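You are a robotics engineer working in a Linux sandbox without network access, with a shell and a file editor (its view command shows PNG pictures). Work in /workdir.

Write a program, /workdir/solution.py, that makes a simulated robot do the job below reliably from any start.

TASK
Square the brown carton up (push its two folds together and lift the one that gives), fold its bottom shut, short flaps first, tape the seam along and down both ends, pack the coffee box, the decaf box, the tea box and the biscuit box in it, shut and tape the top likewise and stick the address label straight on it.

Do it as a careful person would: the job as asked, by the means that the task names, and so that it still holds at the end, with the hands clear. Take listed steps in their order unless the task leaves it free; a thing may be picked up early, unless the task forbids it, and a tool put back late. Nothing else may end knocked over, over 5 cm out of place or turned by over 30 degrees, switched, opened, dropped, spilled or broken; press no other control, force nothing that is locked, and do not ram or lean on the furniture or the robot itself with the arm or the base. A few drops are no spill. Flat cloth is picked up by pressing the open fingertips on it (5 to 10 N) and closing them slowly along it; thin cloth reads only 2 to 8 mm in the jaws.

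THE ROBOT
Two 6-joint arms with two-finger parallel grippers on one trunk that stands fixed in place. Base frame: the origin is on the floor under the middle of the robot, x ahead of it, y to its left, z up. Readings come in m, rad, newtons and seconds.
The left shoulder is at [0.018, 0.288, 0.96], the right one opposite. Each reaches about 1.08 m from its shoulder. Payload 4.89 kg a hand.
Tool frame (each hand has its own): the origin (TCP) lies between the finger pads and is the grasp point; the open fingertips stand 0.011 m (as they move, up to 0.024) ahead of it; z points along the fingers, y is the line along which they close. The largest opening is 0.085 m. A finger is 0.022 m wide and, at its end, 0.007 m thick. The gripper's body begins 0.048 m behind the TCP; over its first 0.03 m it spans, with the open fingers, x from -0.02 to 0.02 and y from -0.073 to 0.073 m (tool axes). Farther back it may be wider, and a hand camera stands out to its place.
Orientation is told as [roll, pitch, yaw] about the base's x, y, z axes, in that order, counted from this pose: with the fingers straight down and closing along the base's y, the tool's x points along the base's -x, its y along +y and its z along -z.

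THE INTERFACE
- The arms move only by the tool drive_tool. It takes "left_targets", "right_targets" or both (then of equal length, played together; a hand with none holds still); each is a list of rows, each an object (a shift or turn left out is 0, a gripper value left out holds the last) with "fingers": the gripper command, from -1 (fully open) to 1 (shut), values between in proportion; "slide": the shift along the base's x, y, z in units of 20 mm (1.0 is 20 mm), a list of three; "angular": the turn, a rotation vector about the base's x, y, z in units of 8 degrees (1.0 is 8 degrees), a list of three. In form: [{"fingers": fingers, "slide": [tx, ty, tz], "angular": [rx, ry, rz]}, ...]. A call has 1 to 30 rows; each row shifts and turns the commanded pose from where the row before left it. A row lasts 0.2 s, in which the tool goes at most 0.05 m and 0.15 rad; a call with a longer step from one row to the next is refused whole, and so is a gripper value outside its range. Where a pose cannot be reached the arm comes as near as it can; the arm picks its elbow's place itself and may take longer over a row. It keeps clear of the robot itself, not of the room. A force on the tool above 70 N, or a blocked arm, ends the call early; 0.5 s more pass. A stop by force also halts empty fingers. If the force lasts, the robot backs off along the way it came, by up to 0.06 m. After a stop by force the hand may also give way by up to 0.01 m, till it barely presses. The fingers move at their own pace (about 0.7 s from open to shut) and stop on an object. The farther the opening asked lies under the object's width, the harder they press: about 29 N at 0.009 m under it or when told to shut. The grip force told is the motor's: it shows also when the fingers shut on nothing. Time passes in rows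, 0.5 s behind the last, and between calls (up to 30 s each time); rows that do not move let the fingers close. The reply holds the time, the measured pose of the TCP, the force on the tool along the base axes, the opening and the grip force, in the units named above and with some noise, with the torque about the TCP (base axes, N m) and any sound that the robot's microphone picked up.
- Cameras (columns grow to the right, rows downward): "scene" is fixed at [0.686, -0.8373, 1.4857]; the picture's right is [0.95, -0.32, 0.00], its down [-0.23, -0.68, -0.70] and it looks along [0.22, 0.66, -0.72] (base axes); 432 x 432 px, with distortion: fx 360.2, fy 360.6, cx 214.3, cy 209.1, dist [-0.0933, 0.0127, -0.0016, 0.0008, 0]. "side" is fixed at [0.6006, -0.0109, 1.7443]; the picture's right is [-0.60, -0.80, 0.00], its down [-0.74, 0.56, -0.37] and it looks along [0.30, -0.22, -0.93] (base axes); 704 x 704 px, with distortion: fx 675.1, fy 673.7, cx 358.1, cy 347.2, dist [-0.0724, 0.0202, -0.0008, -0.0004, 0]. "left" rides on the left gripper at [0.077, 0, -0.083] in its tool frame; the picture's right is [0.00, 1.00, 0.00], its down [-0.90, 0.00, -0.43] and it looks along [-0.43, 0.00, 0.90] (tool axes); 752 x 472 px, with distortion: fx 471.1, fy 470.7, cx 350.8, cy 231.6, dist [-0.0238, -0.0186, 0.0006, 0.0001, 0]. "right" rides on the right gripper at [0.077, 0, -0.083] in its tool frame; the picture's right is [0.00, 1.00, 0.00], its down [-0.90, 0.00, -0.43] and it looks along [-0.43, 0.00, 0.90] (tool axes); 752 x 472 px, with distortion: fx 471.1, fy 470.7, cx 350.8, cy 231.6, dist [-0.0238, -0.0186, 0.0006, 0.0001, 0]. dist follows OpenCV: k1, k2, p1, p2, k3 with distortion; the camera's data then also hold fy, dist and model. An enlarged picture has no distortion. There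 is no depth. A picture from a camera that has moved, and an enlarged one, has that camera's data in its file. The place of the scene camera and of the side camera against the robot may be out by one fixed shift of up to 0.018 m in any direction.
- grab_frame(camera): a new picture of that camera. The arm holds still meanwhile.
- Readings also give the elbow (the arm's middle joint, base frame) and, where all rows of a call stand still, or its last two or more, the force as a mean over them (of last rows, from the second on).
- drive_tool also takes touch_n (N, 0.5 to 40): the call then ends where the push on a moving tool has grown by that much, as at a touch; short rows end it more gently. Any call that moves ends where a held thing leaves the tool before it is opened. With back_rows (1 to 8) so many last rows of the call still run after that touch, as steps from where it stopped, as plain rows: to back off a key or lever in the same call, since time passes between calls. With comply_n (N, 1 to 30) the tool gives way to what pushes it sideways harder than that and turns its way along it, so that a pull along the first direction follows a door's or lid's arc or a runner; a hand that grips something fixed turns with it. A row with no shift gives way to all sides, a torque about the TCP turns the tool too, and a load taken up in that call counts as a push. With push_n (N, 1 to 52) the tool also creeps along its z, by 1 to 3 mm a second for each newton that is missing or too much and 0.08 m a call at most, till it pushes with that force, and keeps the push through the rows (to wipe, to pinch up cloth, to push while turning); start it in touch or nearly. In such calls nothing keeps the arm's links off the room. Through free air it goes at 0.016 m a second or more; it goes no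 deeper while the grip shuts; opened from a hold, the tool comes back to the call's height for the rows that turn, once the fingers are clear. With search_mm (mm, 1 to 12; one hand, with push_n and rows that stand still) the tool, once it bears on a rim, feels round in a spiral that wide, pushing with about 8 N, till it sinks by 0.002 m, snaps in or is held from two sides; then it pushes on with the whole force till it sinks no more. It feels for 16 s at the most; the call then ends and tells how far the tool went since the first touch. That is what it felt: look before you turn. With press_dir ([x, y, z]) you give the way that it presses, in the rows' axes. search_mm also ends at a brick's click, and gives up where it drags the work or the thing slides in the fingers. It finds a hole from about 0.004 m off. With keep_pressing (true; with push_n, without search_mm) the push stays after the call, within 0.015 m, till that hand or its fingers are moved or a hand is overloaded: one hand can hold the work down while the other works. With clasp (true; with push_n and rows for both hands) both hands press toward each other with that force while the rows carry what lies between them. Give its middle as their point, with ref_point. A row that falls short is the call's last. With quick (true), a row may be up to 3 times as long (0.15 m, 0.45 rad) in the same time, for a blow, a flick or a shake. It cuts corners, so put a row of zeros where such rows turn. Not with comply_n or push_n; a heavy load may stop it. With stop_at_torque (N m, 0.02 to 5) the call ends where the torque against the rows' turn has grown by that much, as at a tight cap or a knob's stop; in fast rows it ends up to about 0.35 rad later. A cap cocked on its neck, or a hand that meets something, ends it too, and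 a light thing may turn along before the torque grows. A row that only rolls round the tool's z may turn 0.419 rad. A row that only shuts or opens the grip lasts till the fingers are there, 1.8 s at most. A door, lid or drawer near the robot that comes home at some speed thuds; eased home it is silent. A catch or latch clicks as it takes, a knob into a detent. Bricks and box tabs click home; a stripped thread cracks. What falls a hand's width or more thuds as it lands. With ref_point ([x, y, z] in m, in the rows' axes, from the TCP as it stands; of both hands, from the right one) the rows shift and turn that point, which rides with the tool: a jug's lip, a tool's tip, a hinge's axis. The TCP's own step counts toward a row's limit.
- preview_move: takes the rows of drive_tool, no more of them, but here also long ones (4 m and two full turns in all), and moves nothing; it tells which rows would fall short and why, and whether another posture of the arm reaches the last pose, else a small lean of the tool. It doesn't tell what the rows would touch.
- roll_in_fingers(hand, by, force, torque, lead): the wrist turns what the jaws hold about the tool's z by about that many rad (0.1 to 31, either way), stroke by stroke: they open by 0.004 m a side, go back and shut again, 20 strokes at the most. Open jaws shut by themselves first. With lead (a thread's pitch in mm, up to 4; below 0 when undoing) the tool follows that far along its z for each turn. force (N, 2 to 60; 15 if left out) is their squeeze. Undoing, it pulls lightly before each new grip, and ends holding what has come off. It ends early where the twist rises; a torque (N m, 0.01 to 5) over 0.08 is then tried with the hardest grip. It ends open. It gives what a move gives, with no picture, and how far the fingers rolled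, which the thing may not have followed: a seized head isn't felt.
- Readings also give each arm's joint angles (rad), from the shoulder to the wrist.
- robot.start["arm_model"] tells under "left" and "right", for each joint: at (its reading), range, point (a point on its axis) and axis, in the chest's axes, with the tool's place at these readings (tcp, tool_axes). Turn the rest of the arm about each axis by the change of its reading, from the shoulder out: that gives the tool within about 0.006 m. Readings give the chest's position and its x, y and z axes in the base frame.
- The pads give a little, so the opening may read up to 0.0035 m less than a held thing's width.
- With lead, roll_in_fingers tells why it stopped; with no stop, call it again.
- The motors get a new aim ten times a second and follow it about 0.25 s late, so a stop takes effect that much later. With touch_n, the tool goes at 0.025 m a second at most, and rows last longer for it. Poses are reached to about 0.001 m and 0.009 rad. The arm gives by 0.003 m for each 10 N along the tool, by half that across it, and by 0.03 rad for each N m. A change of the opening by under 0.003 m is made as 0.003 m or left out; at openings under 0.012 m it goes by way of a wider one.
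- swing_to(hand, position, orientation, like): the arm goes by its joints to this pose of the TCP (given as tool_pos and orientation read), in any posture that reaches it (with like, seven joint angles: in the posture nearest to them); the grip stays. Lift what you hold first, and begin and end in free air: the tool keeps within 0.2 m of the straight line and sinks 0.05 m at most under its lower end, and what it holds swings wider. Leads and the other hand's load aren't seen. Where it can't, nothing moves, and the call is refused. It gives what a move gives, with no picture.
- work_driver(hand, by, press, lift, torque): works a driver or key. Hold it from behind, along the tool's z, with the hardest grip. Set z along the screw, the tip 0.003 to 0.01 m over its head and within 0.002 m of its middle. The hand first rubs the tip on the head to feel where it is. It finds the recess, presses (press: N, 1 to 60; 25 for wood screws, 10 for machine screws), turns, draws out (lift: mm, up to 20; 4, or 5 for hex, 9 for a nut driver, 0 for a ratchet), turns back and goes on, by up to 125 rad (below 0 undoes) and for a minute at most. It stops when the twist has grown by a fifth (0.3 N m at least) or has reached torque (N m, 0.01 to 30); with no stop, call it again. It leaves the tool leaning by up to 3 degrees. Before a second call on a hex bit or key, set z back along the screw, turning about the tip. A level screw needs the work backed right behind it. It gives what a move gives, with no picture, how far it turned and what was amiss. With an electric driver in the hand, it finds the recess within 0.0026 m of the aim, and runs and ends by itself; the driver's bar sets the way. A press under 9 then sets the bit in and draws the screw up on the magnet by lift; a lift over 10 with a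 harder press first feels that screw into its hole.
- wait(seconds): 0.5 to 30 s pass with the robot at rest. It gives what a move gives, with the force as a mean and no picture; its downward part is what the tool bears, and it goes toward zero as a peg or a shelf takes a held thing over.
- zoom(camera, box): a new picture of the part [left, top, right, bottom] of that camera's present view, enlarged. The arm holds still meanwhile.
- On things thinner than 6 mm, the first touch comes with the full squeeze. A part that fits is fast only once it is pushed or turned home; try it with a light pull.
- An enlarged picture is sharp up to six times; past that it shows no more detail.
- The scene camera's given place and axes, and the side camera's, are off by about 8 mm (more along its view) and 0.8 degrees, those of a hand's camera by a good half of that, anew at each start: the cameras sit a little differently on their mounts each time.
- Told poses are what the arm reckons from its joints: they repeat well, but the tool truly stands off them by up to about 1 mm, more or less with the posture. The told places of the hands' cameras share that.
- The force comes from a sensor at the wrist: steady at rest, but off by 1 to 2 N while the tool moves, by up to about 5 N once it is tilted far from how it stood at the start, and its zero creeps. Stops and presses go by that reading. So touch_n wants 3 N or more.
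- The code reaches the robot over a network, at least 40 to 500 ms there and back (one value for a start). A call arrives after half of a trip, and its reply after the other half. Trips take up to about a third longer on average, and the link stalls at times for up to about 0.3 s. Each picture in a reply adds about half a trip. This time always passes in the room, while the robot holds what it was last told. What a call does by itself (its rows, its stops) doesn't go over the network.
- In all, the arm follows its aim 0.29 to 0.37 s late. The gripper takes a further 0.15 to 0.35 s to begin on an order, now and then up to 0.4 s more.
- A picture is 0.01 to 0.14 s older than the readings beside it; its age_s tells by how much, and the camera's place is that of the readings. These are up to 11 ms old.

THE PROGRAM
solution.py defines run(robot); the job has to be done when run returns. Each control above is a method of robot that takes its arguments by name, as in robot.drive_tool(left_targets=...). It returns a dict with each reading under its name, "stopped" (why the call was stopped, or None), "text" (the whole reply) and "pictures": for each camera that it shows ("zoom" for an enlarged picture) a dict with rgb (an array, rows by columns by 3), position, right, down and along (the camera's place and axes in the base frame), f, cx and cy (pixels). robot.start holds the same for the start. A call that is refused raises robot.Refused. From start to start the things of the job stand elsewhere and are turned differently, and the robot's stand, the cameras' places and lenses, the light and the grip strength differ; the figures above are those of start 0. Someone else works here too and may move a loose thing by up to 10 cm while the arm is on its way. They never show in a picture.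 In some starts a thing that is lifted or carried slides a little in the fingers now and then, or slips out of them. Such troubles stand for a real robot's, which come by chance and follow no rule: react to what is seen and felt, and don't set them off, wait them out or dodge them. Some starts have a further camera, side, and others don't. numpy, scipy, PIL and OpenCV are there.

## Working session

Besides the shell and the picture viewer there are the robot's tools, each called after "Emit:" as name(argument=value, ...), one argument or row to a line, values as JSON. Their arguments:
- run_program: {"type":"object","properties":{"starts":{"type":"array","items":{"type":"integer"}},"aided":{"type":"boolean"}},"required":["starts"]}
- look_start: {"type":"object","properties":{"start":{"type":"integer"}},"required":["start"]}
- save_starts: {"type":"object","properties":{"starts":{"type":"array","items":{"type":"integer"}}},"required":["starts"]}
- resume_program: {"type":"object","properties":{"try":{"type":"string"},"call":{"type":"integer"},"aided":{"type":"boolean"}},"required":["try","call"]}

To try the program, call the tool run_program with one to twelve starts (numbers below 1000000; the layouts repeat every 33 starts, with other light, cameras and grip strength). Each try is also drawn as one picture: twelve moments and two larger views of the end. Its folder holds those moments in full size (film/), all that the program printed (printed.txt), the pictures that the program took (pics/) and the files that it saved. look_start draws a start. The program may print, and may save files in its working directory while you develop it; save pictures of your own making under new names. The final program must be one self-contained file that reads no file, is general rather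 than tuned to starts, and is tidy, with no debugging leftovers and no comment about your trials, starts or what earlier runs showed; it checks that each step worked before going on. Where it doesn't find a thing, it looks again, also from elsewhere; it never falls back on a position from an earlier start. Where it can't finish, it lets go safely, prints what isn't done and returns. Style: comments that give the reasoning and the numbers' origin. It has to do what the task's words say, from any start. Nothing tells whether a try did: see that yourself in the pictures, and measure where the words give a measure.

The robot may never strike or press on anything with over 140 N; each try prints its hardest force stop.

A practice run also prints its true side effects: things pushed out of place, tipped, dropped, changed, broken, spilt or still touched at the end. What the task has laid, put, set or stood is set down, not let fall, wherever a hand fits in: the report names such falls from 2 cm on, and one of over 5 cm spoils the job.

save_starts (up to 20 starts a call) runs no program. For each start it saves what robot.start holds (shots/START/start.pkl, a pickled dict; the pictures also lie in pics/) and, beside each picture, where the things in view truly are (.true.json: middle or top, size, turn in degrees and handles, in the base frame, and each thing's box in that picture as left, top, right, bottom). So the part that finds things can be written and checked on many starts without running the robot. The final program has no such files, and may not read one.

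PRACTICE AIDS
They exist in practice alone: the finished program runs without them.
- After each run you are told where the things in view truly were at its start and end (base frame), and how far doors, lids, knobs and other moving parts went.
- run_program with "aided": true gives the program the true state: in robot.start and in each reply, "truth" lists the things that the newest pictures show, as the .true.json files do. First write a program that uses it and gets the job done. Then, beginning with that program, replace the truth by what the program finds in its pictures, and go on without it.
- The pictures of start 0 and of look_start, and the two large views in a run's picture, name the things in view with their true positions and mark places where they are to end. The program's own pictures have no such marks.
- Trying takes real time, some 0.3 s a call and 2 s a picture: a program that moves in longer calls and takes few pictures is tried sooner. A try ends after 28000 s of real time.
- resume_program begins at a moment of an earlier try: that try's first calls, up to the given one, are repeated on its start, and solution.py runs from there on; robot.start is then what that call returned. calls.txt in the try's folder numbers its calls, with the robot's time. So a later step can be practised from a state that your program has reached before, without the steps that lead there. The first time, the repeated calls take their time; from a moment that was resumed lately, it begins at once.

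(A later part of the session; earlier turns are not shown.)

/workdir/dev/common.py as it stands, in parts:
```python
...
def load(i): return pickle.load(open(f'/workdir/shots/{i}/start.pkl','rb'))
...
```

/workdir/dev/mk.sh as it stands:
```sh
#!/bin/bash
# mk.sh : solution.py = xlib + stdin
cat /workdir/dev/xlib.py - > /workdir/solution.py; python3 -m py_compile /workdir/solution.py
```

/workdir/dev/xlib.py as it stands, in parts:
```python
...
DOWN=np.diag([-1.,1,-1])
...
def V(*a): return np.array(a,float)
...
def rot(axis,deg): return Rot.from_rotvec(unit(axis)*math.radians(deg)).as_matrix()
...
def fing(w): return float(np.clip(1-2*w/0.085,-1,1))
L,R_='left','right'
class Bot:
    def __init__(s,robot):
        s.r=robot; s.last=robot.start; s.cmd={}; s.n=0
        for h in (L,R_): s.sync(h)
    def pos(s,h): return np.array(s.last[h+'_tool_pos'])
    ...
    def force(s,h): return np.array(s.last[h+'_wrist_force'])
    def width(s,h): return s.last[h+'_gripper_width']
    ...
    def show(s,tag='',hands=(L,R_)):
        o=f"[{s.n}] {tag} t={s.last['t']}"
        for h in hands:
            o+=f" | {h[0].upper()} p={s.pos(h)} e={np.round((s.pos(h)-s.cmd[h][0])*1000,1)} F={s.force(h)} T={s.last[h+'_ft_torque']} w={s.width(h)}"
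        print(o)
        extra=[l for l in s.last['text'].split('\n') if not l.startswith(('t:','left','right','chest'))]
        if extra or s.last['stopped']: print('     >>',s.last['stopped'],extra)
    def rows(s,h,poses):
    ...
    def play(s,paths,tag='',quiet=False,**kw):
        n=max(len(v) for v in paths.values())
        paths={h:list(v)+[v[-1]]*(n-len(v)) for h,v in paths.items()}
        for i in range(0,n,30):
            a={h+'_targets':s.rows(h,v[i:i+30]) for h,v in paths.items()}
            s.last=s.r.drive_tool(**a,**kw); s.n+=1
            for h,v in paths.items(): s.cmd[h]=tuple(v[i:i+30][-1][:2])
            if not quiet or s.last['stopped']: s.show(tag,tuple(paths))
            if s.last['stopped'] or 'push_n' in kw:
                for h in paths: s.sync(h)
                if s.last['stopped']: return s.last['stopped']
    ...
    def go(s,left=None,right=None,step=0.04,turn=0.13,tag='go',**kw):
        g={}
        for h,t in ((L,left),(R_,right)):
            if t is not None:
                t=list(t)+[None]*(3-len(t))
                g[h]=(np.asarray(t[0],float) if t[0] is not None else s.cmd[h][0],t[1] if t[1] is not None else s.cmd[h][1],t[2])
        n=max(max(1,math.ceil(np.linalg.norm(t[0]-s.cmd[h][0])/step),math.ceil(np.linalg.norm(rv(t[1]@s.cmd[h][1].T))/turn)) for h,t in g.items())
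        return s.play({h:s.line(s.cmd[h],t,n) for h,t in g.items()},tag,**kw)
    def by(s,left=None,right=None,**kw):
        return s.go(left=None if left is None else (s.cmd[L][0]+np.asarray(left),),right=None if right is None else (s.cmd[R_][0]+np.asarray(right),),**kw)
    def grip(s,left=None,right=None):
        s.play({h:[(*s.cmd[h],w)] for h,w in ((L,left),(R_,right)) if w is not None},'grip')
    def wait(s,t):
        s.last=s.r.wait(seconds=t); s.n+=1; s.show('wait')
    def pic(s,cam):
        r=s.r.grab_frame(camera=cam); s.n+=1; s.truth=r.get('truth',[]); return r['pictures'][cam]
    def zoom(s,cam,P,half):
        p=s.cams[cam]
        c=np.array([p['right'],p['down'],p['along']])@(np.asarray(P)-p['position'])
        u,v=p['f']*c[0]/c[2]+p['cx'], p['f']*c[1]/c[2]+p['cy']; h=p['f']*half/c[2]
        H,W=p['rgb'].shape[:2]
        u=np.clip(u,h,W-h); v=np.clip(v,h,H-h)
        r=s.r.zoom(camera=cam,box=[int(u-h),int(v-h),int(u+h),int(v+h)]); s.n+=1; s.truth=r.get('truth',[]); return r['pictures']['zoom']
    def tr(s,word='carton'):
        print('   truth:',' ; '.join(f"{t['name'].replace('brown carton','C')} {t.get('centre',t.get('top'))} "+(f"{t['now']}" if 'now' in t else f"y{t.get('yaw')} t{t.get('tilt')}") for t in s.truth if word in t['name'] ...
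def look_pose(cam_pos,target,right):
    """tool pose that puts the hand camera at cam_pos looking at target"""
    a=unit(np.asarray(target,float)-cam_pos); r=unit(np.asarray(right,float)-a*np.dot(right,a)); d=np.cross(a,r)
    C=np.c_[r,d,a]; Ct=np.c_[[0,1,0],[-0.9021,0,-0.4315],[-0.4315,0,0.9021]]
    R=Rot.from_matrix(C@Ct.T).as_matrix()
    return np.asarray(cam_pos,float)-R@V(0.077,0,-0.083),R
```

View /workdir/m.png

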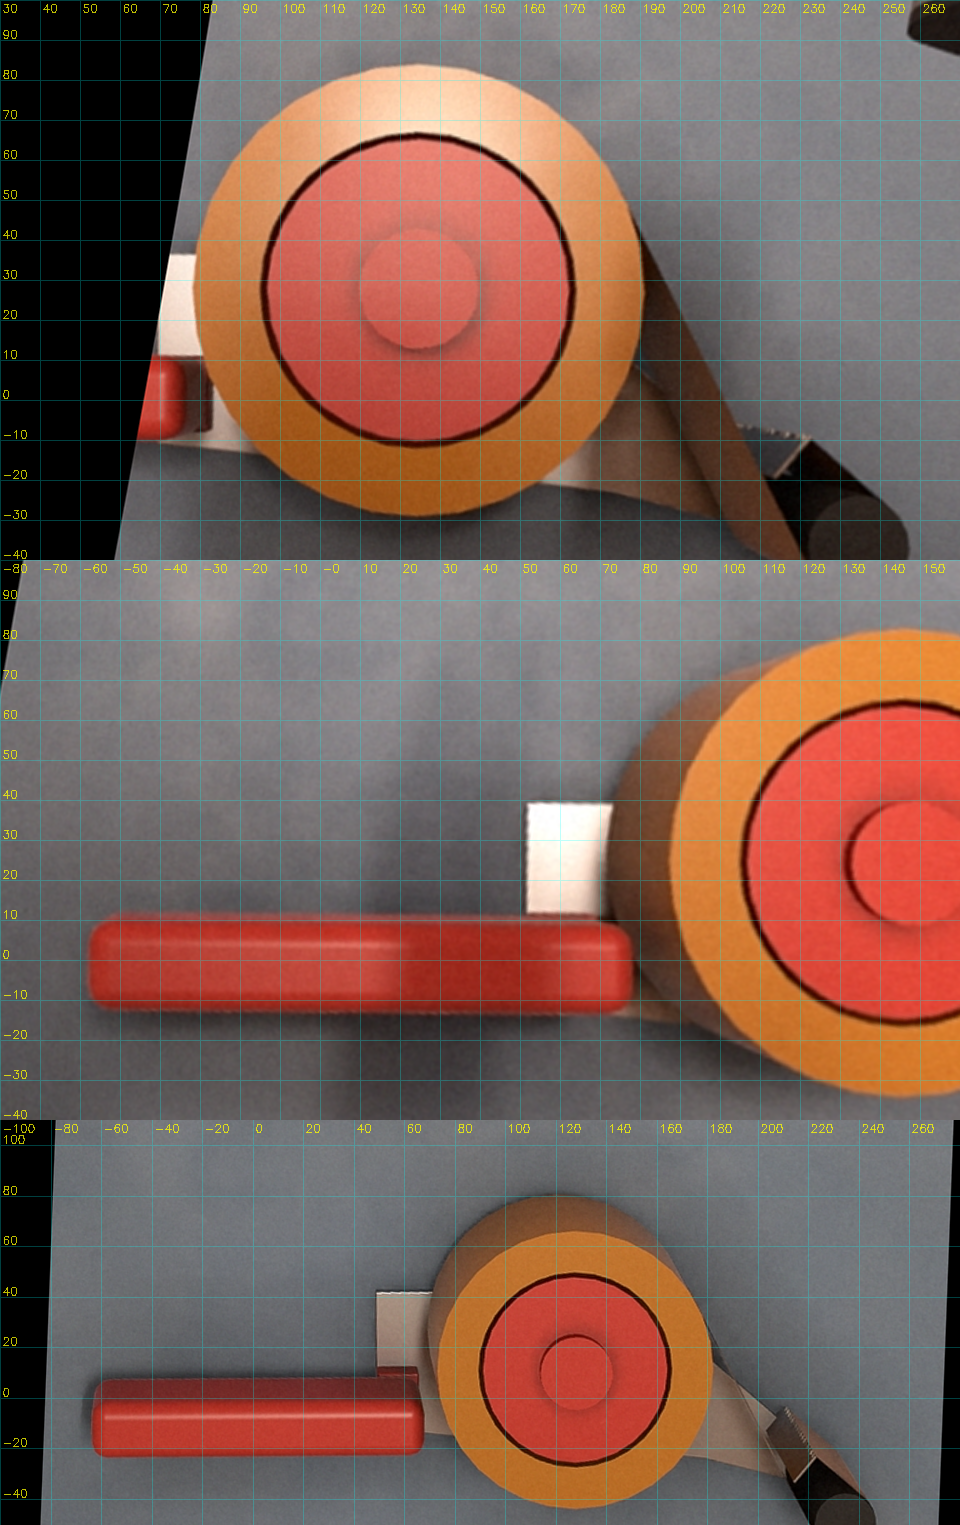

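```bash
cd /workdir/dev; cat >> xlib.py <<'E'
A1,A2,D4,D5,D6=0.4254,0.3920,0.1340,0.1000,0.2420
QLO=V(-2.967,-1.658,0.035,-1.152,-2.967,-3.054); QHI=V(2.967,1.955,2.862,4.765,2.967,3.054)
def ik(h,p,R,flip=False):
    s=1 if h==R_ else -1
    z=R[:,2]; w=p-D6*z-V(0.06,-0.42*s,0.96); r=math.hypot(w[0],w[1])
    psi=math.atan2(w[1],w[0])-s*math.asin(min(1,D4/r))
    u=V(math.cos(psi),math.sin(psi),0); n=np.cross(Z,u)
    q5=math.acos(np.clip(s*z@n,-1,1))*(-1 if flip else 1)
    d=(z-s*n*math.cos(q5))/(math.sin(q5) or 1e-9)
    phi=math.atan2(-d@u,-d[2]); e=math.cos(phi)*u-math.sin(phi)*Z
    w1=w-D5*e; a,b=w1@u,w1[2]; D=math.hypot(a,b)
    q3=math.acos(np.clip((D*D-A1*A1-A2*A2)/(2*A1*A2),-1,1))
    q2=math.atan2(a,b)-math.atan2(A2*math.sin(q3),A1+A2*math.cos(q3))
    q4=(q2+q3-phi+1.337)%(2*math.pi)-1.337
    q6=s*math.atan2(-R[:,0]@np.cross(z,e),-R[:,0]@e)
    o=V(0.06,-0.42*s,0.96)
    el=o+A1*(math.sin(q2)*u+math.cos(q2)*Z)
    return dict(q=V(s*psi,q2,q3,q4,q5,q6),slack=A1+A2-D,wrist=w+o,w1=w1+o,w1out=w1+o-s*n*0.127,elbow=el+s*n*0.007,n=n*s)
E
python3 - <<'E'
from xlib import *
from common import load
for i in (0,1):
  s=load(i)
  for h in (L,R_):
    R=Rot.from_euler('xyz',s[h+'_orientation']).as_matrix()@DOWN
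    print(ik(h,np.array(s[h+'_tool_pos']),R),s[h+'_joint angles'],s[h+'_elbow'])
RL=rot(X,-30)@rot(Z,-90)@DOWN; RR=rot(X,30)@rot(Z,90)@DOWN
print(RL,RR)
print(ik(L,V(0.77,-0.07,0.76),RL)); print(ik(R_,V(0.77,-0.49,0.76),RR)); print(ik(R_,V(0.77,-0.32,0.9),RR))
E
```

```text
{'q': array([0.3049, 0.177 , 1.6707, 1.8477, 1.5708, 0.3069]), 'slack': 0.2684246400916629, 'wrist': array([0.5463, 0.1265, 1.2716]), 'w1': array([0.4509, 0.1565, 1.2716]), 'w1out': array([0.489 , 0.2777, 1.2716]), 'elbow': array([0.1293, 0.3908, 1.3788]), 'n': array([-0.3002, -0.9539,  0.    ])} [0.305, 0.178, 0.0, 1.669, 1.847, 1.571, 0.307] [0.1291, 0.391, 1.378]
{'q': array([-0.0475, -0.0544,  1.9381,  1.8838,  1.5728, -0.0475]), 'slack': 0.3538687856243119, 'wrist': array([ 0.5157, -0.3075,  1.2641]), 'w1': array([ 0.4158, -0.3028,  1.2641]), 'w1out': array([ 0.4098, -0.4296,  1.2641]), 'elbow': array([ 0.0372, -0.4119,  1.3848]), 'n': array([ 0.0475,  0.9989, -0.    ])} [-0.047, -0.054, 0.0, 1.937, 1.881, 1.573, -0.049] [0.0369, -0.412, 1.3839]
{'q': array([-0.0658,  0.214 ,  1.5293,  1.7433,  1.5708, -0.0658]), 'slack': 0.2270867863602778, 'wrist': array([0.6441, 0.3242, 1.3084]), 'w1': array([0.5443, 0.3176, 1.3084]), 'w1out': array([0.536 , 0.4443, 1.3084]), 'elbow': array([0.1506, 0.419 , 1.3757]), 'n': array([ 0.0658, -0.9978, -0.    ])} [-0.066, 0.213, 0.0, 1.529, 1.744, 1.571, -0.066] [0.15, 0.419, 1.3751]
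{'q': array([0.1427, 0.3846, 1.4763, 1.8609, 1.5708, 0.1427]), 'slack': 0.21233842119602697, 'wrist': array([ 0.6697, -0.197 ,  1.2422]), 'w1': array([ 0.5707, -0.2112,  1.2422]), 'w1out': array([ 0.5888, -0.3369,  1.2422]), 'elbow': array([ 0.217 , -0.3904,  1.3543]), 'n': array([-0.1423,  0.9898,  0.    ])} [0.143, 0.384, 0.0, 1.477, 1.861, 1.571, 0.143] [0.2172, -0.39, 1.354]
[[-0.     1.     0.   ]
 [ 0.866  0.    -0.5  ]
 [-0.5   -0.    -0.866]] [[-0.    -1.     0.   ]
 [-0.866  0.     0.5  ]
 [-0.5    0.    -0.866]]
{'q': array([ 0.311 ,  1.0427,  1.1308,  2.3483,  1.0747, -1.2154]), 'slack': 0.1269671257771835, 'wrist': array([0.77  , 0.051 , 0.9696]), 'w1': array([0.6763, 0.0811, 0.9522]), 'w1out': array([0.7151, 0.202 , 0.9522]), 'elbow': array([0.4077, 0.3009, 1.1744]), 'n': array([-0.306, -0.952,  0.   ])}
{'q': array([-0.4461,  0.8535,  1.3952,  2.0047,  1.1028, -2.0753]), 'slack': 0.1905979144858967, 'wrist': array([ 0.77  , -0.611 ,  0.9696]), 'w1': array([ 0.6825, -0.5691,  0.9937]), 'w1out': array([ 0.6277, -0.6837,  0.9937]), 'elbow': array([ 0.3522, -0.552 ,  1.2396]), 'n': array([ 0.4314,  0.9021, -0.    ])}
{'q': array([-0.2194,  0.6308,  1.4214,  1.9272,  1.061 , -1.8228]), 'slack': 0.19750928398617995, 'wrist': array([ 0.77  , -0.441 ,  1.1096]), 'w1': array([ 0.6732, -0.4194,  1.122 ]), 'w1out': array([ 0.6455, -0.5434,  1.122 ]), 'elbow': array([ 0.3064, -0.4678,  1.3035]), 'n': array([ 0.2176,  0.976 , -0.    ])}
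```

```bash
cd /workdir; dev/mk.sh <<'E'
def run(robot):
    b=Bot(robot); b.cams=robot.start['pictures']
    P=V(0.66,-0.53,0.80)
    b.go(right=(P+Z*0.1,DOWN))
    b.by(right=-Z*0.1)
    def touch(R,w,z0):
        b.go(right=(P,R),quiet=True); b.grip(right=w)
        b.go(right=(V(P[0],P[1],z0),),quiet=True)
        b.by(right=-Z*0.03,step=0.002,touch_n=3,tag='touch')
        b.wait(0.5)
        b.by(right=Z*0.02,quiet=True)
    for w in (0.085,0.06,0.04,0.02,0.0):
        touch(DOWN,w,0.772)
    for a in (20,45):
        touch(rot(Y,-a)@DOWN,0.0,0.775)
    for a in (20,40):
        touch(rot(Y,-a)@rot(Z,90)@DOWN,0.0,0.775)
E
```

```text
(no output)
```

Emit:
run_program(
  starts=[23],
)

```text
start 23: the program ran to its end; ended at 70 s after 56 calls; force stops 0; side effects: none; picture: runs/005_start23/film.png
truly, at the start (base frame, m): brown carton middle [0.77, -0.205, 0.742], turned -90.0 degrees; coffee box middle [0.665, -0.005, 0.761], turned -86.0 degrees; brown carton inside top [0.725, -0.205, 0.818], turned -90.0 degrees; decaf box middle [0.692, 0.114, 0.761], turned 28.0 degrees; tea box middle [0.784, -0.03, 0.76], turned -175.0 degrees; biscuit box middle [0.82, 0.146, 0.759], turned 52.0 degrees; address label middle [0.933, 0.02, 0.815], turned -90.0 degrees; brown carton back bottom flap middle [0.681, -0.355, 0.751], turned to 0.0 degrees (shut 90.0, open 0.0); brown carton back wall middle [0.77, -0.355, 0.751], turned to 178.0 degrees (shut 90.0, open 0.0); brown carton back top flap middle [0.859, -0.355, 0.751], turned to 0.0 degrees (shut 90.0, open 0.0); red tape gun middle [0.789, -0.606, 0.769], turned 10.0 degrees; brown carton front bottom flap middle [0.681, -0.205, 0.742], turned to 0.0 degrees (shut 90.0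, open 0.0); brown carton left bottom flap middle [0.685, -0.17, 0.748], turned to 0.0 degrees (shut 90.0, open 0.0); brown carton left wall middle [0.77, -0.17, 0.748], turned to 2.0 degrees (shut 90.0, open 0.0); brown carton front top flap middle [0.859, -0.205, 0.742], turned to 0.0 degrees (shut 90.0, open 0.0); brown carton left top flap middle [0.855, -0.17, 0.748], turned to 0.0 degrees (shut 90.0, open 0.0)
truly, at the end (base frame, m): brown carton middle [0.77, -0.205, 0.742], turned -90.0 degrees; coffee box middle [0.665, -0.005, 0.761], turned -86.0 degrees; brown carton inside top [0.725, -0.205, 0.818], turned -90.0 degrees; decaf box middle [0.692, 0.114, 0.761], turned 28.0 degrees; tea box middle [0.784, -0.03, 0.76], turned -175.0 degrees; biscuit box middle [0.82, 0.146, 0.759], turned 52.0 degrees; address label middle [0.933, 0.02, 0.815], turned -90.0 degrees; brown carton right bottom flap middle [0.685, -0.39, 0.744], turned to -0.0 degrees (shut 90.0, open 0.0); red tape gun middle [0.789, -0.606, 0.769], turned 10.0 degrees; brown carton back bottom flap middle [0.681, -0.355, 0.751], turned to 0.0 degrees (shut 90.0, open 0.0); brown carton right wall middle [0.77, -0.39, 0.744], turned to 2.0 degrees (shut 90.0, open 0.0); brown carton back wall middle [0.77, -0.355, 0.751], turned to 178.0 degrees (shut 90.0, open 0.0); brown carton right top flap middle [0.855, -0.39, 0.744], turned to -0.0 degrees (shut 90.0, open 0.0); brown carton back top flap middle [0.859, -0.355, 0.751], turned to 0.0 degrees (shut 90.0, open 0.0); brown carton front bottom flap middle [0.681, -0.205, 0.742], turned to 0.0 degrees (shut 90.0, open 0.0); brown carton left bottom flap middle [0.685, -0.17, 0.748], turned to 0.0 degrees (shut 90.0, open 0.0)
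truly, parts that move: brown carton back bottom flap turns from 90 (shut) to 0 (open) degrees: 0 at the start, 0 to 0 on the way, 0 at the end; brown carton back wall turns from 90 (shut) to 0 (open) degrees: 178 at the start, 178 to 178 on the way, 178 at the end; brown carton back top flap turns from 90 (shut) to 0 (open) degrees: 0 at the start, 0 to 0 on the way, 0 at the end; brown carton front bottom flap turns from 90 (shut) to 0 (open) degrees: 0 at the start, 0 to 0 on the way, 0 at the end; brown carton left bottom flap turns from 90 (shut) to 0 (open) degrees: 0 at the start, 0 to 0 on the way, 0 at the end; brown carton left wall turns from 90 (shut) to 0 (open) degrees: 2 at the start, 2 to 2 on the way, 2 at the end; brown carton front top flap turns from 90 (shut) to 0 (open) degrees: 0 at the start, 0 to 0 on the way, 0 at the end; brown carton left top flap turns from 90 (shut) to 0 (open) degrees: 0 at the start, 0 to 0 on the way, 0 at the end
]
[37] wait t=45.0 | L p=[0.5363 0.1632 1.0846] e=[0. 0. 0.] F=[ 0.   0.  -0.1] T=[0.01, 0.02, 0.01] w=0.0852 | R p=[ 0.6608 -0.5303  0.7662] e=[0. 0. 0.] F=[ 0.5 -0.9  1.1] T=[0.14, 0.14, 0.06] w=0.0
[40] grip t=48.2 | R p=[ 0.66   -0.5299  0.8001] e=[0.  0.1 0.1] F=[ 1.3 -1.5  0.3] T=[0.14, 0.16, 0.17] w=0.0
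[42] touch t=51.2 | R p=[ 0.6599 -0.5301  0.7647] e=[-0.1 -0.1 19.7] F=[ 1.9 -2.2  0.8] T=[0.19, 0.16, 0.23] w=0.0
     >> stopped in row 8 (right hand): the force on the tool changed by as much as was asked; the commanded pose now lies on the row's line, as far along as the tool got ["stopped in row 8 (right hand): the force on the tool changed by as much as was asked; the commanded pose now lies on the row's line, as far along as the tool got"]
[43] wait t=52.3 | L p=[0.5363 0.1632 1.0846] e=[0. 0. 0.] F=[-0.2  0.2  0. ] T=[-0.04, -0.01, 0.0] w=0.0852 | R p=[ 0.6598 -0.53    0.7647] e=[-0.1  0.1  0. ] F=[ 1.7 -2.1  0.7] T=[0.18, 0.21, 0.22] w=0.0
[46] grip t=57.3 | R p=[ 0.6598 -0.5299  0.8001] e=[-0.2  0.1  0.1] F=[ 1.5 -0.7  0.3] T=[0.09, 0.21, 0.04] w=0.0
[48] touch t=60.6 | R p=[ 0.6599 -0.5298  0.7638] e=[-0.1  0.2 18.8] F=[ 0.7 -1.1  0.7] T=[0.16, 0.11, 0.08] w=0.0
     >> stopped in row 8 (right hand): the force on the tool changed by as much as was asked; the commanded pose now lies on the row's line, as far along as the tool got ["stopped in row 8 (right hand): the force on the tool changed by as much as was asked; the commanded pose now lies on the row's line, as far along as the tool got"]
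[49] wait t=61.7 | L p=[0.5363 0.1632 1.0846] e=[0. 0. 0.] F=[-0.3 -0.1 -0.1] T=[0.0, -0.01, 0.01] w=0.0852 | R p=[ 0.6599 -0.5298  0.7638] e=[0. 0. 0.] F=[ 0.9 -1.3  0.5] T=[0.16, 0.15, 0.08] w=0.0
[52] grip t=64.8 | R p=[ 0.66   -0.5302  0.7999] e=[ 0.  -0.2 -0.1] F=[ 2.1 -0.8 -0.4] T=[0.07, 0.19, 0.07] w=0.0
[54] touch t=68.3 | R p=[ 0.6597 -0.5301  0.7613] e=[-0.3 -0.1 16.3] F=[ 1.1 -2.3  0. ] T=[0.23, 0.05, 0.21] w=0.0
     >> stopped in row 10 (right hand): the force on the tool changed by as much as was asked; the commanded pose now lies on the row's line, as far along as the tool got ["stopped in row 10 (right hand): the force on the tool changed by as much as was asked; the commanded pose now lies on the row's line, as far along as the tool got"]
[55] wait t=69.3 | L p=[0.5363 0.1632 1.0846] e=[0. 0. 0.] F=[ 0.   0.1 -0.3] T=[-0.02, 0.04, 0.01] w=0.0852 | R p=[ 0.6597 -0.5301  0.7613] e=[0. 0. 0.] F=[ 1.  -2.4 -0.1] T=[0.25, 0.09, 0.23] w=0.0
```

```bash
cd /workdir; grep touch runs/005_start23/printed.txt | grep -v '>>'| cut -c1-130; grep wait runs/005_start23/printed.txt | cut -d'|' -f3 | cut -c1-90
```

```text
[6] touch t=8.8 | R p=[ 0.6594 -0.5298  0.7509] e=[-0.6  0.2  8.9] F=[ 0.1 -1.5  1.1] T=[0.19, 0.0, 0.01] w=0.0852
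[12] touch t=16.3 | R p=[ 0.6603 -0.5301  0.7589] e=[ 0.3 -0.1 16.9] F=[ 0.7 -0.4  0.7] T=[0.06, 0.09, 0.0] w=0.0605
[18] touch t=23.2 | R p=[ 0.66   -0.5295  0.7624] e=[ 0.   0.5 20.4] F=[ 0.9 -0.7  0.7] T=[0.1, 0.12, 0.01] w=0.0404
[24] touch t=30.2 | R p=[ 0.6599 -0.5308  0.7642] e=[-0.1 -0.8 22.2] F=[ 0.5 -0.1  0.8] T=[0.01, 0.09, 0.01] w=0.0204
[30] touch t=37.2 | R p=[ 0.6595 -0.5295  0.7641] e=[-0.5  0.5 22.1] F=[ 0.1 -0.3  0.4] T=[0.06, 0.02, 0.0] w=0.0
[36] touch t=44.0 | R p=[ 0.6608 -0.5303  0.7662] e=[ 0.8 -0.3 21.2] F=[ 0.6 -1.3  1.1] T=[0.18, 0.08, 0.08] w=0.0
[42] touch t=51.2 | R p=[ 0.6599 -0.5301  0.7647] e=[-0.1 -0.1 19.7] F=[ 1.9 -2.2  0.8] T=[0.19, 0.16, 0.23] w=0.0
[48] touch t=60.6 | R p=[ 0.6599 -0.5298  0.7638] e=[-0.1  0.2 18.8] F=[ 0.7 -1.1  0.7] T=[0.16, 0.11, 0.08] w=0.0
[54] touch t=68.3 | R p=[ 0.6597 -0.5301  0.7613] e=[-0.3 -0.1 16.3] F=[ 1.1 -2.3  0. ] T=[0.23, 0.05, 0.21] w=0.0
 R p=[ 0.6594 -0.5298  0.7509] e=[0. 0. 0.] F=[ 0.  -0.9  0.7] T=[0.12, 0.02, -0.01] w=0.0
 R p=[ 0.6603 -0.53    0.7589] e=[0.  0.1 0. ] F=[ 0.8 -0.3  0. ] T=[0.03, 0.12, 0.01] w=0
 R p=[ 0.66   -0.5295  0.7625] e=[0.  0.  0.1] F=[ 0.7 -0.5  0.6] T=[0.08, 0.11, 0.01] w=0
 R p=[ 0.66   -0.5308  0.7642] e=[0.1 0.  0. ] F=[ 0.6 -0.3  0.7] T=[0.04, 0.09, 0.0] w=0.
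 R p=[ 0.6596 -0.5295  0.7641] e=[0.1 0.  0. ] F=[ 0.6 -0.4  0.4] T=[0.05, 0.09, 0.0] w=0.
 R p=[ 0.6608 -0.5303  0.7662] e=[0. 0. 0.] F=[ 0.5 -0.9  1.1] T=[0.14, 0.14, 0.06] w=0.0
 R p=[ 0.6598 -0.53    0.7647] e=[-0.1  0.1  0. ] F=[ 1.7 -2.1  0.7] T=[0.18, 0.21, 0.22] 
 R p=[ 0.6599 -0.5298  0.7638] e=[0. 0. 0.] F=[ 0.9 -1.3  0.5] T=[0.16, 0.15, 0.08] w=0.0
 R p=[ 0.6597 -0.5301  0.7613] e=[0. 0. 0.] F=[ 1.  -2.4 -0.1] T=[0.25, 0.09, 0.23] w=0.0
```

```bash
cd /workdir; python3 - <<'E'
s=open('dev/xlib.py').read()
s=s.replace("L,R_='left','right'","""L,R_='left','right'
def print(*a):
    with open('log.txt','a') as f: f.write(' '.join(map(str,a))+'\\n')
def tipext(w): return float(np.interp(w,[0,0.02,0.04,0.06,0.085],[0.0241,0.0242,0.0224,0.019,0.011]))""")
s=s.replace("""if extra or s.last['stopped']: print('     >>',s.last['stopped'],extra)""","""if extra: print('     >>',[e[:150] for e in extra])""")
s=s.replace("""            if s.last['stopped'] or 'push_n' in kw:""","""            far=any(np.linalg.norm(s.pos(h)-s.cmd[h][0])>0.012 for h in paths)
            if s.last['stopped'] or 'push_n' in kw or far:""")
s=s.replace("""e={np.round((s.pos(h)-s.cmd[h][0])*1000,1)} F={s.force(h)} T={s.last[h+'_ft_torque']} w={s.width(h)}\"""","""e={np.round((s.pos(h)-s.cmd[h][0])*1000).astype(int)} F={s.force(h)} w={s.width(h)}\"""")
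open('dev/xlib.py','w').write(s)
E
sed -i 's/^from xlib import \*/&/' dev/common.py
dev/mk.sh <<'E'
def run(robot):
    b=Bot(robot); b.cams=robot.start['pictures']
    RL=rot(X,-30)@rot(Z,-90)@DOWN; RR=rot(X,30)@rot(Z,90)@DOWN
    w=0.05
    def tcp(tip,R): return tip-R[:,2]*tipext(w)
    # fingertip centre: lower corner 1.5 mm over the table
    zt=0.74+0.0015+0.0055
    pl=tcp(V(0.77,-0.095+0.0095+0.003,zt),RL); pr=tcp(V(0.77,-0.465-0.0095-0.006,zt),RR)
    b.go(left=(pl+Z*0.15,RL,w),right=(pr+Z*0.15,RR,w))
    b.go(left=(pl,RL),right=(pr,RR),step=0.02)
    b.wait(0.5)
    b.zoom('scene',V(0.77,-0.27,0.8),0.28); b.tr()
    b.by(right=Y*0.03,step=0.002,touch_n=5)
    b.wait(0.5)
    b.pic('right'); b.tr(); b.pic('left')
    p0=b.cmd[R_][0]
    def arc(a): a=math.radians(a); return V(0,0.15*(1-math.cos(a)),0.15*math.sin(a))-V(0,0,0.005)
    a0=2
    for a1 in (8,15,30,50,70,90):
        b.play({R_:[(p0+arc(a)+Y*0.002,RR) for a in np.linspace(a0,a1,9)[1:]]},f'arc{a1}'); a0=a1
        b.show('')
        b.zoom('scene',V(0.77,-0.27,0.8),0.28); b.tr()
E
```

```text
(no output)
```

Emit:
run_program(
  starts=[23],
  aided=true,
)

```text
start 23: the program ran to its end; ended at 25 s after 20 calls; force stops 0; side effects: parcel tea is still touched; picture: runs/006_start23/film.png
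truly, at the start (base frame, m): brown carton middle [0.77, -0.205, 0.742], turned -90.0 degrees; coffee box middle [0.665, -0.005, 0.761], turned -86.0 degrees; brown carton inside top [0.725, -0.205, 0.818], turned -90.0 degrees; decaf box middle [0.692, 0.114, 0.761], turned 28.0 degrees; tea box middle [0.784, -0.03, 0.76], turned -175.0 degrees; biscuit box middle [0.82, 0.146, 0.759], turned 52.0 degrees; address label middle [0.933, 0.02, 0.815], turned -90.0 degrees; brown carton back bottom flap middle [0.681, -0.355, 0.751], turned to 0.0 degrees (shut 90.0, open 0.0); brown carton back wall middle [0.77, -0.355, 0.751], turned to 178.0 degrees (shut 90.0, open 0.0); brown carton back top flap middle [0.859, -0.355, 0.751], turned to 0.0 degrees (shut 90.0, open 0.0); red tape gun middle [0.789, -0.606, 0.769], turned 10.0 degrees; brown carton front bottom flap middle [0.681, -0.205, 0.742], turned to 0.0 degrees (shut 90.0, open 0.0); brown carton left bottom flap middle [0.685, -0.17, 0.748], turned to 0.0 degrees (shut 90.0, open 0.0); brown carton left wall middle [0.77, -0.17, 0.748], turned to 2.0 degrees (shut 90.0, open 0.0); brown carton front top flap middle [0.859, -0.205, 0.742], turned to 0.0 degrees (shut 90.0, open 0.0); brown carton left top flap middle [0.855, -0.17, 0.748], turned to 0.0 degrees (shut 90.0, open 0.0)
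truly, at the end (base frame, m): brown carton middle [0.77, -0.198, 0.742], turned -90.0 degrees; coffee box middle [0.665, -0.005, 0.761], turned -86.0 degrees; brown carton inside top [0.725, -0.198, 0.818], turned -90.0 degrees; decaf box middle [0.692, 0.114, 0.761], turned 28.0 degrees; tea box middle [0.786, -0.029, 0.76], turned -175.0 degrees; biscuit box middle [0.82, 0.146, 0.759], turned 52.0 degrees; address label middle [0.933, 0.02, 0.815], turned -90.0 degrees; brown carton left wall middle [0.77, -0.163, 0.748], turned to 2.0 degrees (shut 90.0, open 0.0); brown carton left top flap middle [0.855, -0.163, 0.748], turned to 0.0 degrees (shut 90.0, open 0.0); brown carton left bottom flap middle [0.685, -0.163, 0.748], turned to 0.0 degrees (shut 90.0, open 0.0); brown carton front top flap middle [0.859, -0.198, 0.742], turned to -0.0 degrees (shut 90.0, open 0.0); brown carton front bottom flap middle [0.681, -0.199, 0.742], turned to -0.0 degrees (shut 90.0, open 0.0); brown carton back wall middle [0.77, -0.348, 0.751], turned to 178.0 degrees (shut 90.0, open 0.0); brown carton back bottom flap middle [0.681, -0.348, 0.751], turned to 0.0 degrees (shut 90.0, open 0.0); brown carton back top flap middle [0.859, -0.348, 0.751], turned to 0.0 degrees (shut 90.0, open 0.0); label feeder middle [0.936, 0.02, 0.777], turned -90.0 degrees
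truly, parts that move: brown carton back bottom flap turns from 90 (shut) to 0 (open) degrees: 0 at the start, 0 to 0 on the way, 0 at the end; brown carton back wall turns from 90 (shut) to 0 (open) degrees: 178 at the start, 178 to 178 on the way, 178 at the end; brown carton back top flap turns from 90 (shut) to 0 (open) degrees: 0 at the start, 0 to 0 on the way, 0 at the end; brown carton front bottom flap turns from 90 (shut) to 0 (open) degrees: 0 at the start, 0 to 0 on the way, -0 at the end; brown carton left bottom flap turns from 90 (shut) to 0 (open) degrees: 0 at the start, 0 to 0 on the way, 0 at the end; brown carton left wall turns from 90 (shut) to 0 (open) degrees: 2 at the start, 2 to 2 on the way, 2 at the end; brown carton front top flap turns from 90 (shut) to 0 (open) degrees: 0 at the start, 0 to 0 on the way, -0 at the end; brown carton left top flap turns from 90 (shut) to 0 (open) degrees: 0 at the start, 0 to 0 on the way, 0 at the end
```

```bash
cd /workdir; ls runs runs/006_start23; cut -c1-220 runs/006_start23/log.txt | head -40; python3 dev/mont.py 006 4 400
```

```text
runs:
003_start23
004_start23
005_start23
006_start23

runs/006_start23:
calls.txt
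film
film.png
log.txt
pics
printed.txt
solution.py
[1] go t=3.3 | L p=[ 0.7698 -0.0727  0.9147] e=[ 0 -1  0] F=[-0.8  0.2  1.8] w=0.0504 | R p=[ 0.7691 -0.4909  0.9155] e=[-1  0  1] F=[0.3 0.3 0.1] w=0.0504
[2] go t=5.6 | L p=[ 0.7713 -0.0725  0.7691] e=[1 0 4] F=[-1.5 -1.7 11. ] w=0.0504 | R p=[ 0.7689 -0.4909  0.7653] e=[-1  0  0] F=[-0.5  0.1  0. ] w=0.0504
[3] wait t=6.7 | L p=[ 0.7713 -0.0724  0.769 ] e=[1 0 4] F=[-1.4 -1.  10.7] w=0.0504 | R p=[ 0.7688 -0.4908  0.7653] e=[-1  0  0] F=[-0.2  0.  -0.9] w=0.0504
   truth: C [0.77, -0.205, 0.742] y-90.0 t0 ; C inside [0.725, -0.205, 0.818] y-90.0 tNone ; C left wall [0.77, -0.17, 0.748] 2.0 ; C left top flap [0.855, -0.17, 0.748] 0.0 ; C left bottom flap [0.685, -0.17, 0.748] 0.0
[5] go t=9.2 | R p=[ 0.7695 -0.4769  0.7656] e=[ -1 -16   1] F=[ 0.4 -0.2  0.2] w=0.0504
     >> ["stopped in row 10 (right hand): the force on the tool changed by as much as was asked; the commanded pose now lies on the row's line, as far along as "]
[6] wait t=10.3 | L p=[ 0.7711 -0.0724  0.7696] e=[1 0 5] F=[-0.6 -0.5  2.5] w=0.0504 | R p=[ 0.7695 -0.477   0.7651] e=[0 0 0] F=[ 0.4 -0.6  0.7] w=0.0504
   truth: C [0.77, -0.2, 0.743] y-90.0 t1 ; C inside [0.725, -0.201, 0.82] y-90.0 tNone ; C left wall [0.769, -0.165, 0.75] 2.0 ; C right wall [0.77, -0.385, 0.744] 2.0 ; C left top flap [0.854, -0.164, 0.75] 0.0 ; C rig
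[9] arc8 t=12.8 | R p=[ 0.769  -0.4737  0.7807] e=[ 0  0 -1] F=[-0.1 -0.4 -0.3] w=0.0504
[9]  t=12.8 | L p=[ 0.7712 -0.0724  0.7695] e=[1 0 5] F=[-1.6 -0.2  3.7] w=0.0504 | R p=[ 0.769  -0.4737  0.7807] e=[ 0  0 -1] F=[-0.1 -0.4 -0.3] w=0.0504
   truth: C [0.77, -0.198, 0.742] y-90.0 t0 ; C inside [0.725, -0.198, 0.818] y-90.0 tNone ; C left wall [0.77, -0.163, 0.748] 2.0 ; C right wall [0.77, -0.384, 0.744] 2.0 ; C left top flap [0.855, -0.163, 0.748] 0.0 ; C
[11] arc15 t=15.1 | R p=[ 0.7689 -0.47    0.7984] e=[-1  0 -1] F=[ 0.4 -1.3 -0.3] w=0.0504
[11]  t=15.1 | L p=[ 0.7711 -0.0723  0.7695] e=[1 0 5] F=[-1.1 -0.6  3.3] w=0.0504 | R p=[ 0.7689 -0.47    0.7984] e=[-1  0 -1] F=[ 0.4 -1.3 -0.3] w=0.0504
   truth: C [0.77, -0.198, 0.742] y-90.0 t0 ; C inside [0.725, -0.198, 0.818] y-90.0 tNone ; C left wall [0.77, -0.163, 0.748] 2.0 ; C right wall [0.77, -0.384, 0.744] 2.0 ; C left top flap [0.855, -0.163, 0.748] 0.0 ; C
[13] arc30 t=17.5 | R p=[ 0.7689 -0.4545  0.8349] e=[-1  0 -1] F=[-0.5 -0.2 -1.6] w=0.0504
[13]  t=17.5 | L p=[ 0.7711 -0.0724  0.7696] e=[1 0 5] F=[-1.5 -0.6  3.5] w=0.0504 | R p=[ 0.7689 -0.4545  0.8349] e=[-1  0 -1] F=[-0.5 -0.2 -1.6] w=0.0504
   truth: C [0.77, -0.198, 0.742] y-90.0 t0 ; C inside [0.725, -0.198, 0.818] y-90.0 tNone ; C left wall [0.77, -0.163, 0.748] 2.0 ; C right wall [0.77, -0.384, 0.744] 2.0 ; C left top flap [0.855, -0.163, 0.748] 0.0 ; C
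[15] arc50 t=19.8 | R p=[ 0.769  -0.4217  0.8742] e=[ 0  0 -1] F=[-0.2 -1.2  0.4] w=0.0504
[15]  t=19.8 | L p=[ 0.7711 -0.0723  0.7695] e=[1 0 5] F=[-1.2 -0.7  2.5] w=0.0504 | R p=[ 0.769  -0.4217  0.8742] e=[ 0  0 -1] F=[-0.2 -1.2  0.4] w=0.0504
   truth: C [0.77, -0.198, 0.742] y-90.0 t0 ; C inside [0.725, -0.198, 0.818] y-90.0 tNone ; C left wall [0.77, -0.163, 0.748] 2.0 ; C left top flap [0.855, -0.163, 0.748] 0.0 ; C left bottom flap [0.685, -0.163, 0.748] 
[17] arc70 t=22.2 | R p=[ 0.7689 -0.3767  0.9005] e=[-1  0 -1] F=[-0.4 -0.6  0.2] w=0.0504
[17]  t=22.2 | L p=[ 0.7711 -0.0723  0.7696] e=[1 0 5] F=[-0.9  0.2  2.6] w=0.0504 | R p=[ 0.7689 -0.3767  0.9005] e=[-1  0 -1] F=[-0.4 -0.6  0.2] w=0.0504
   truth: C [0.77, -0.198, 0.742] y-90.0 t0 ; C inside [0.725, -0.198, 0.818] y-90.0 tNone ; C left wall [0.77, -0.163, 0.748] 2.0 ; C left top flap [0.855, -0.163, 0.748] 0.0 ; C left bottom flap [0.685, -0.163, 0.748] 
[19] arc90 t=24.5 | R p=[ 0.7696 -0.3257  0.9099] e=[ 0 -1 -1] F=[ 0.1 -0.5 -0.5] w=0.0504
[19]  t=24.5 | L p=[ 0.7711 -0.0723  0.7695] e=[1 0 5] F=[-1.1  0.1  3.6] w=0.0504 | R p=[ 0.7696 -0.3257  0.9099] e=[ 0 -1 -1] F=[ 0.1 -0.5 -0.5] w=0.0504
   truth: C [0.77, -0.198, 0.742] y-90.0 t0 ; C inside [0.725, -0.198, 0.818] y-90.0 tNone ; C left wall [0.77, -0.163, 0.748] 2.0 ; C left top flap [0.855, -0.163, 0.748] 0.0 ; C left bottom flap [0.685, -0.163, 0.748] 
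/workdir/runs/006_start23 9
```

View /workdir/m.png

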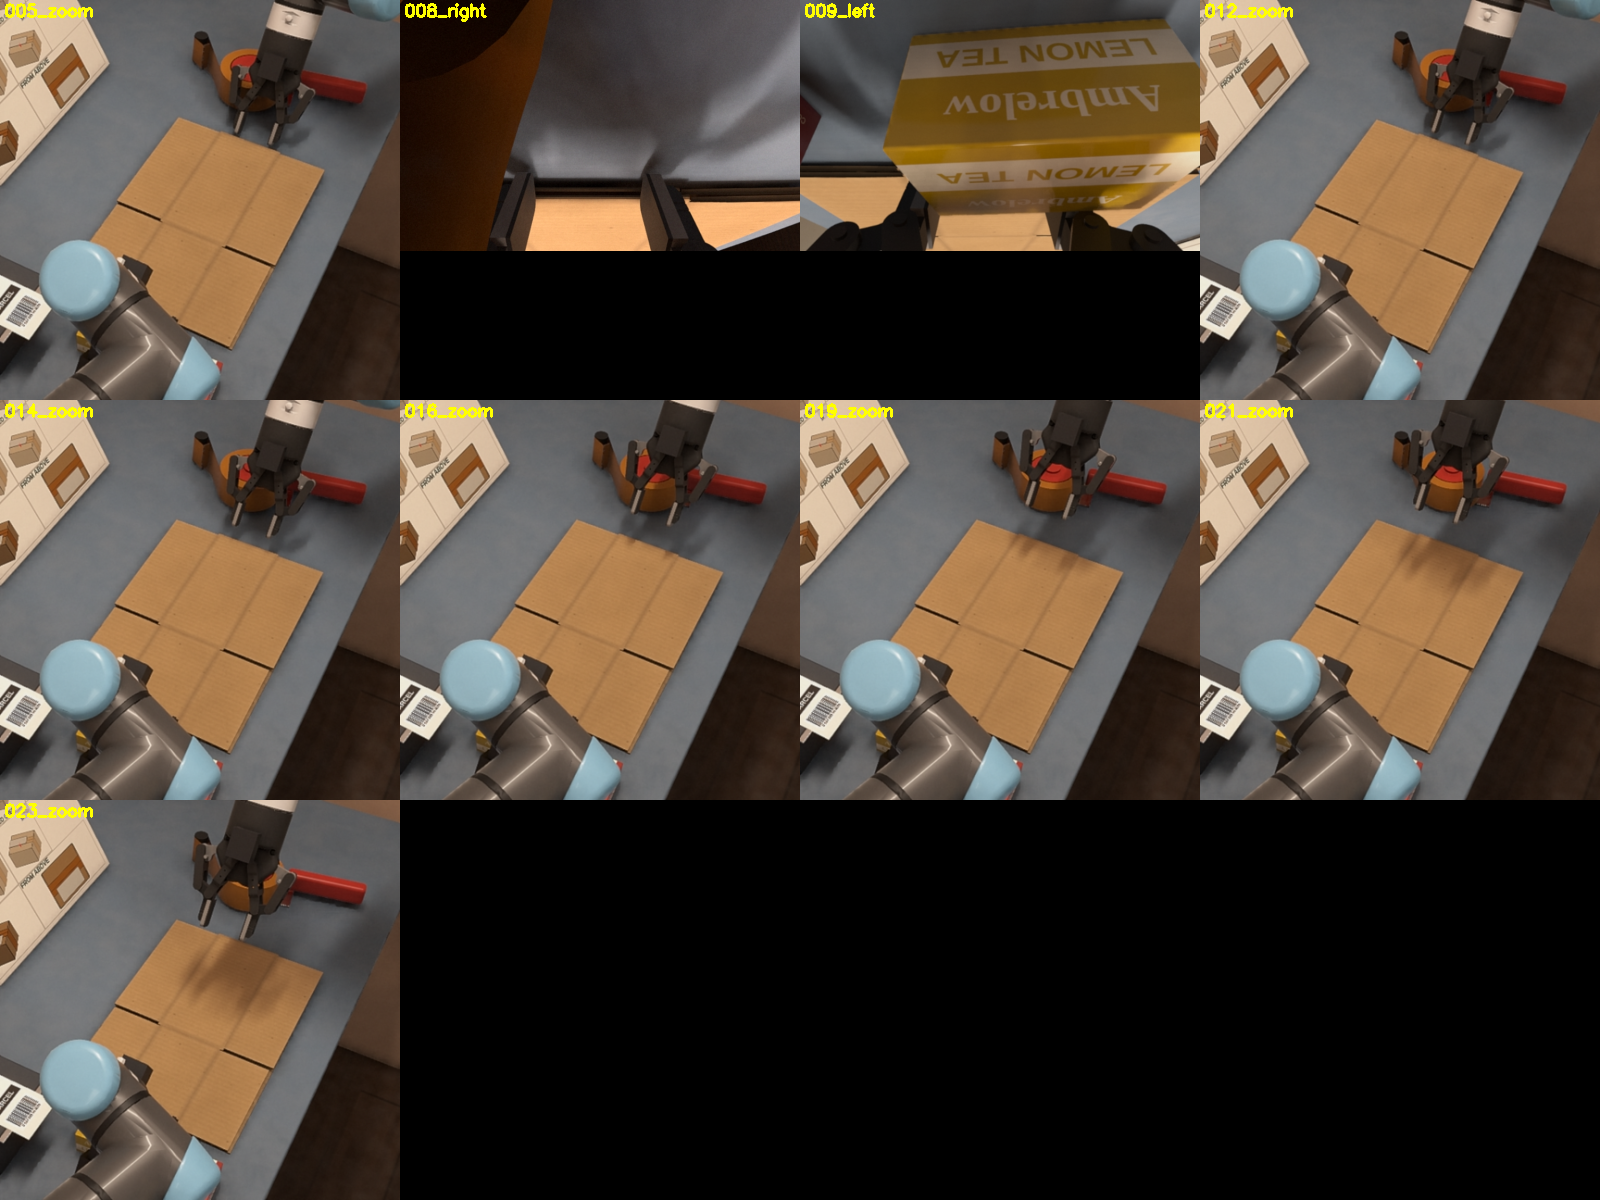

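```bash
cd /workdir; python3 - <<'E'
s=open('dev/xlib.py').read()
i=s.index("    def tr(s"); j=s.index("def look_pose")
s=s[:i]+'''    def tr(s,word='carton'):
        sh=lambda n:''.join(w[0].upper() if k else w[:2] for k,w in enumerate(n.replace('brown carton','').split())) or 'C'
        print('   truth:',' '.join(f"{sh(t['name'])}="+(f"{t['now']:.0f}" if 'now' in t else f"{t.get('centre',t.get('top'))}y{t.get('yaw')}t{t.get('tilt')}") for t in sorted(s.truth,key=lambda t:('now' in t,t['name'])) if word in t['name']))
'''+s[j:]
s=s.replace("[e[:150] for e in extra]","[e[:110] for e in extra]")
open('dev/xlib.py','w').write(s)
E
dev/mk.sh <<'E'
def run(robot):
    b=Bot(robot); b.cams=robot.start['pictures']
    RL=rot(X,-25)@rot(Z,-90)@DOWN; RR=rot(X,0)@rot(Z,90)@DOWN
    w=0.05
    def tcp(tip,R): return tip-R[:,2]*tipext(w)
    pl=tcp(V(0.77,-0.095+0.0095+0.003,0.74+0.001+0.0046),RL); pr=tcp(V(0.77,-0.465-0.011-0.008,0.7415),RR)
    b.go(left=(pl+Z*0.15,RL,w),right=(pr+Z*0.15,RR,w))
    b.go(left=(pl,RL),right=(pr,RR),step=0.02)
    b.by(right=Y*0.03,step=0.002,touch_n=5)
    b.play({R_:[b.cmd[R_]]*5},push_n=10,press_dir=[0,1,0],keep_pressing=True); b.show()
    b.pic('right'); b.tr(); b.pic('left')
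    def arc(a): a=math.radians(a); return V(0,0.15*(1-math.cos(a)),0.15*math.sin(a))
    a0=2
    for a1 in (8,15,30,50,70,90):
        p0=b.cmd[R_][0]-arc(a0)
        kw=dict(push_n=10,press_dir=[0,1,0],keep_pressing=True) if a1<10 else {}
        b.play({R_:[(p0+arc(a),RR) for a in np.linspace(a0,a1,9)[1:]]},f'arc{a1}',quiet=True,**kw); a0=a1
        b.show(f'arc{a1}')
        b.zoom('scene',V(0.77,-0.27,0.8),0.28); b.tr()
E
```

```text
(no output)
```

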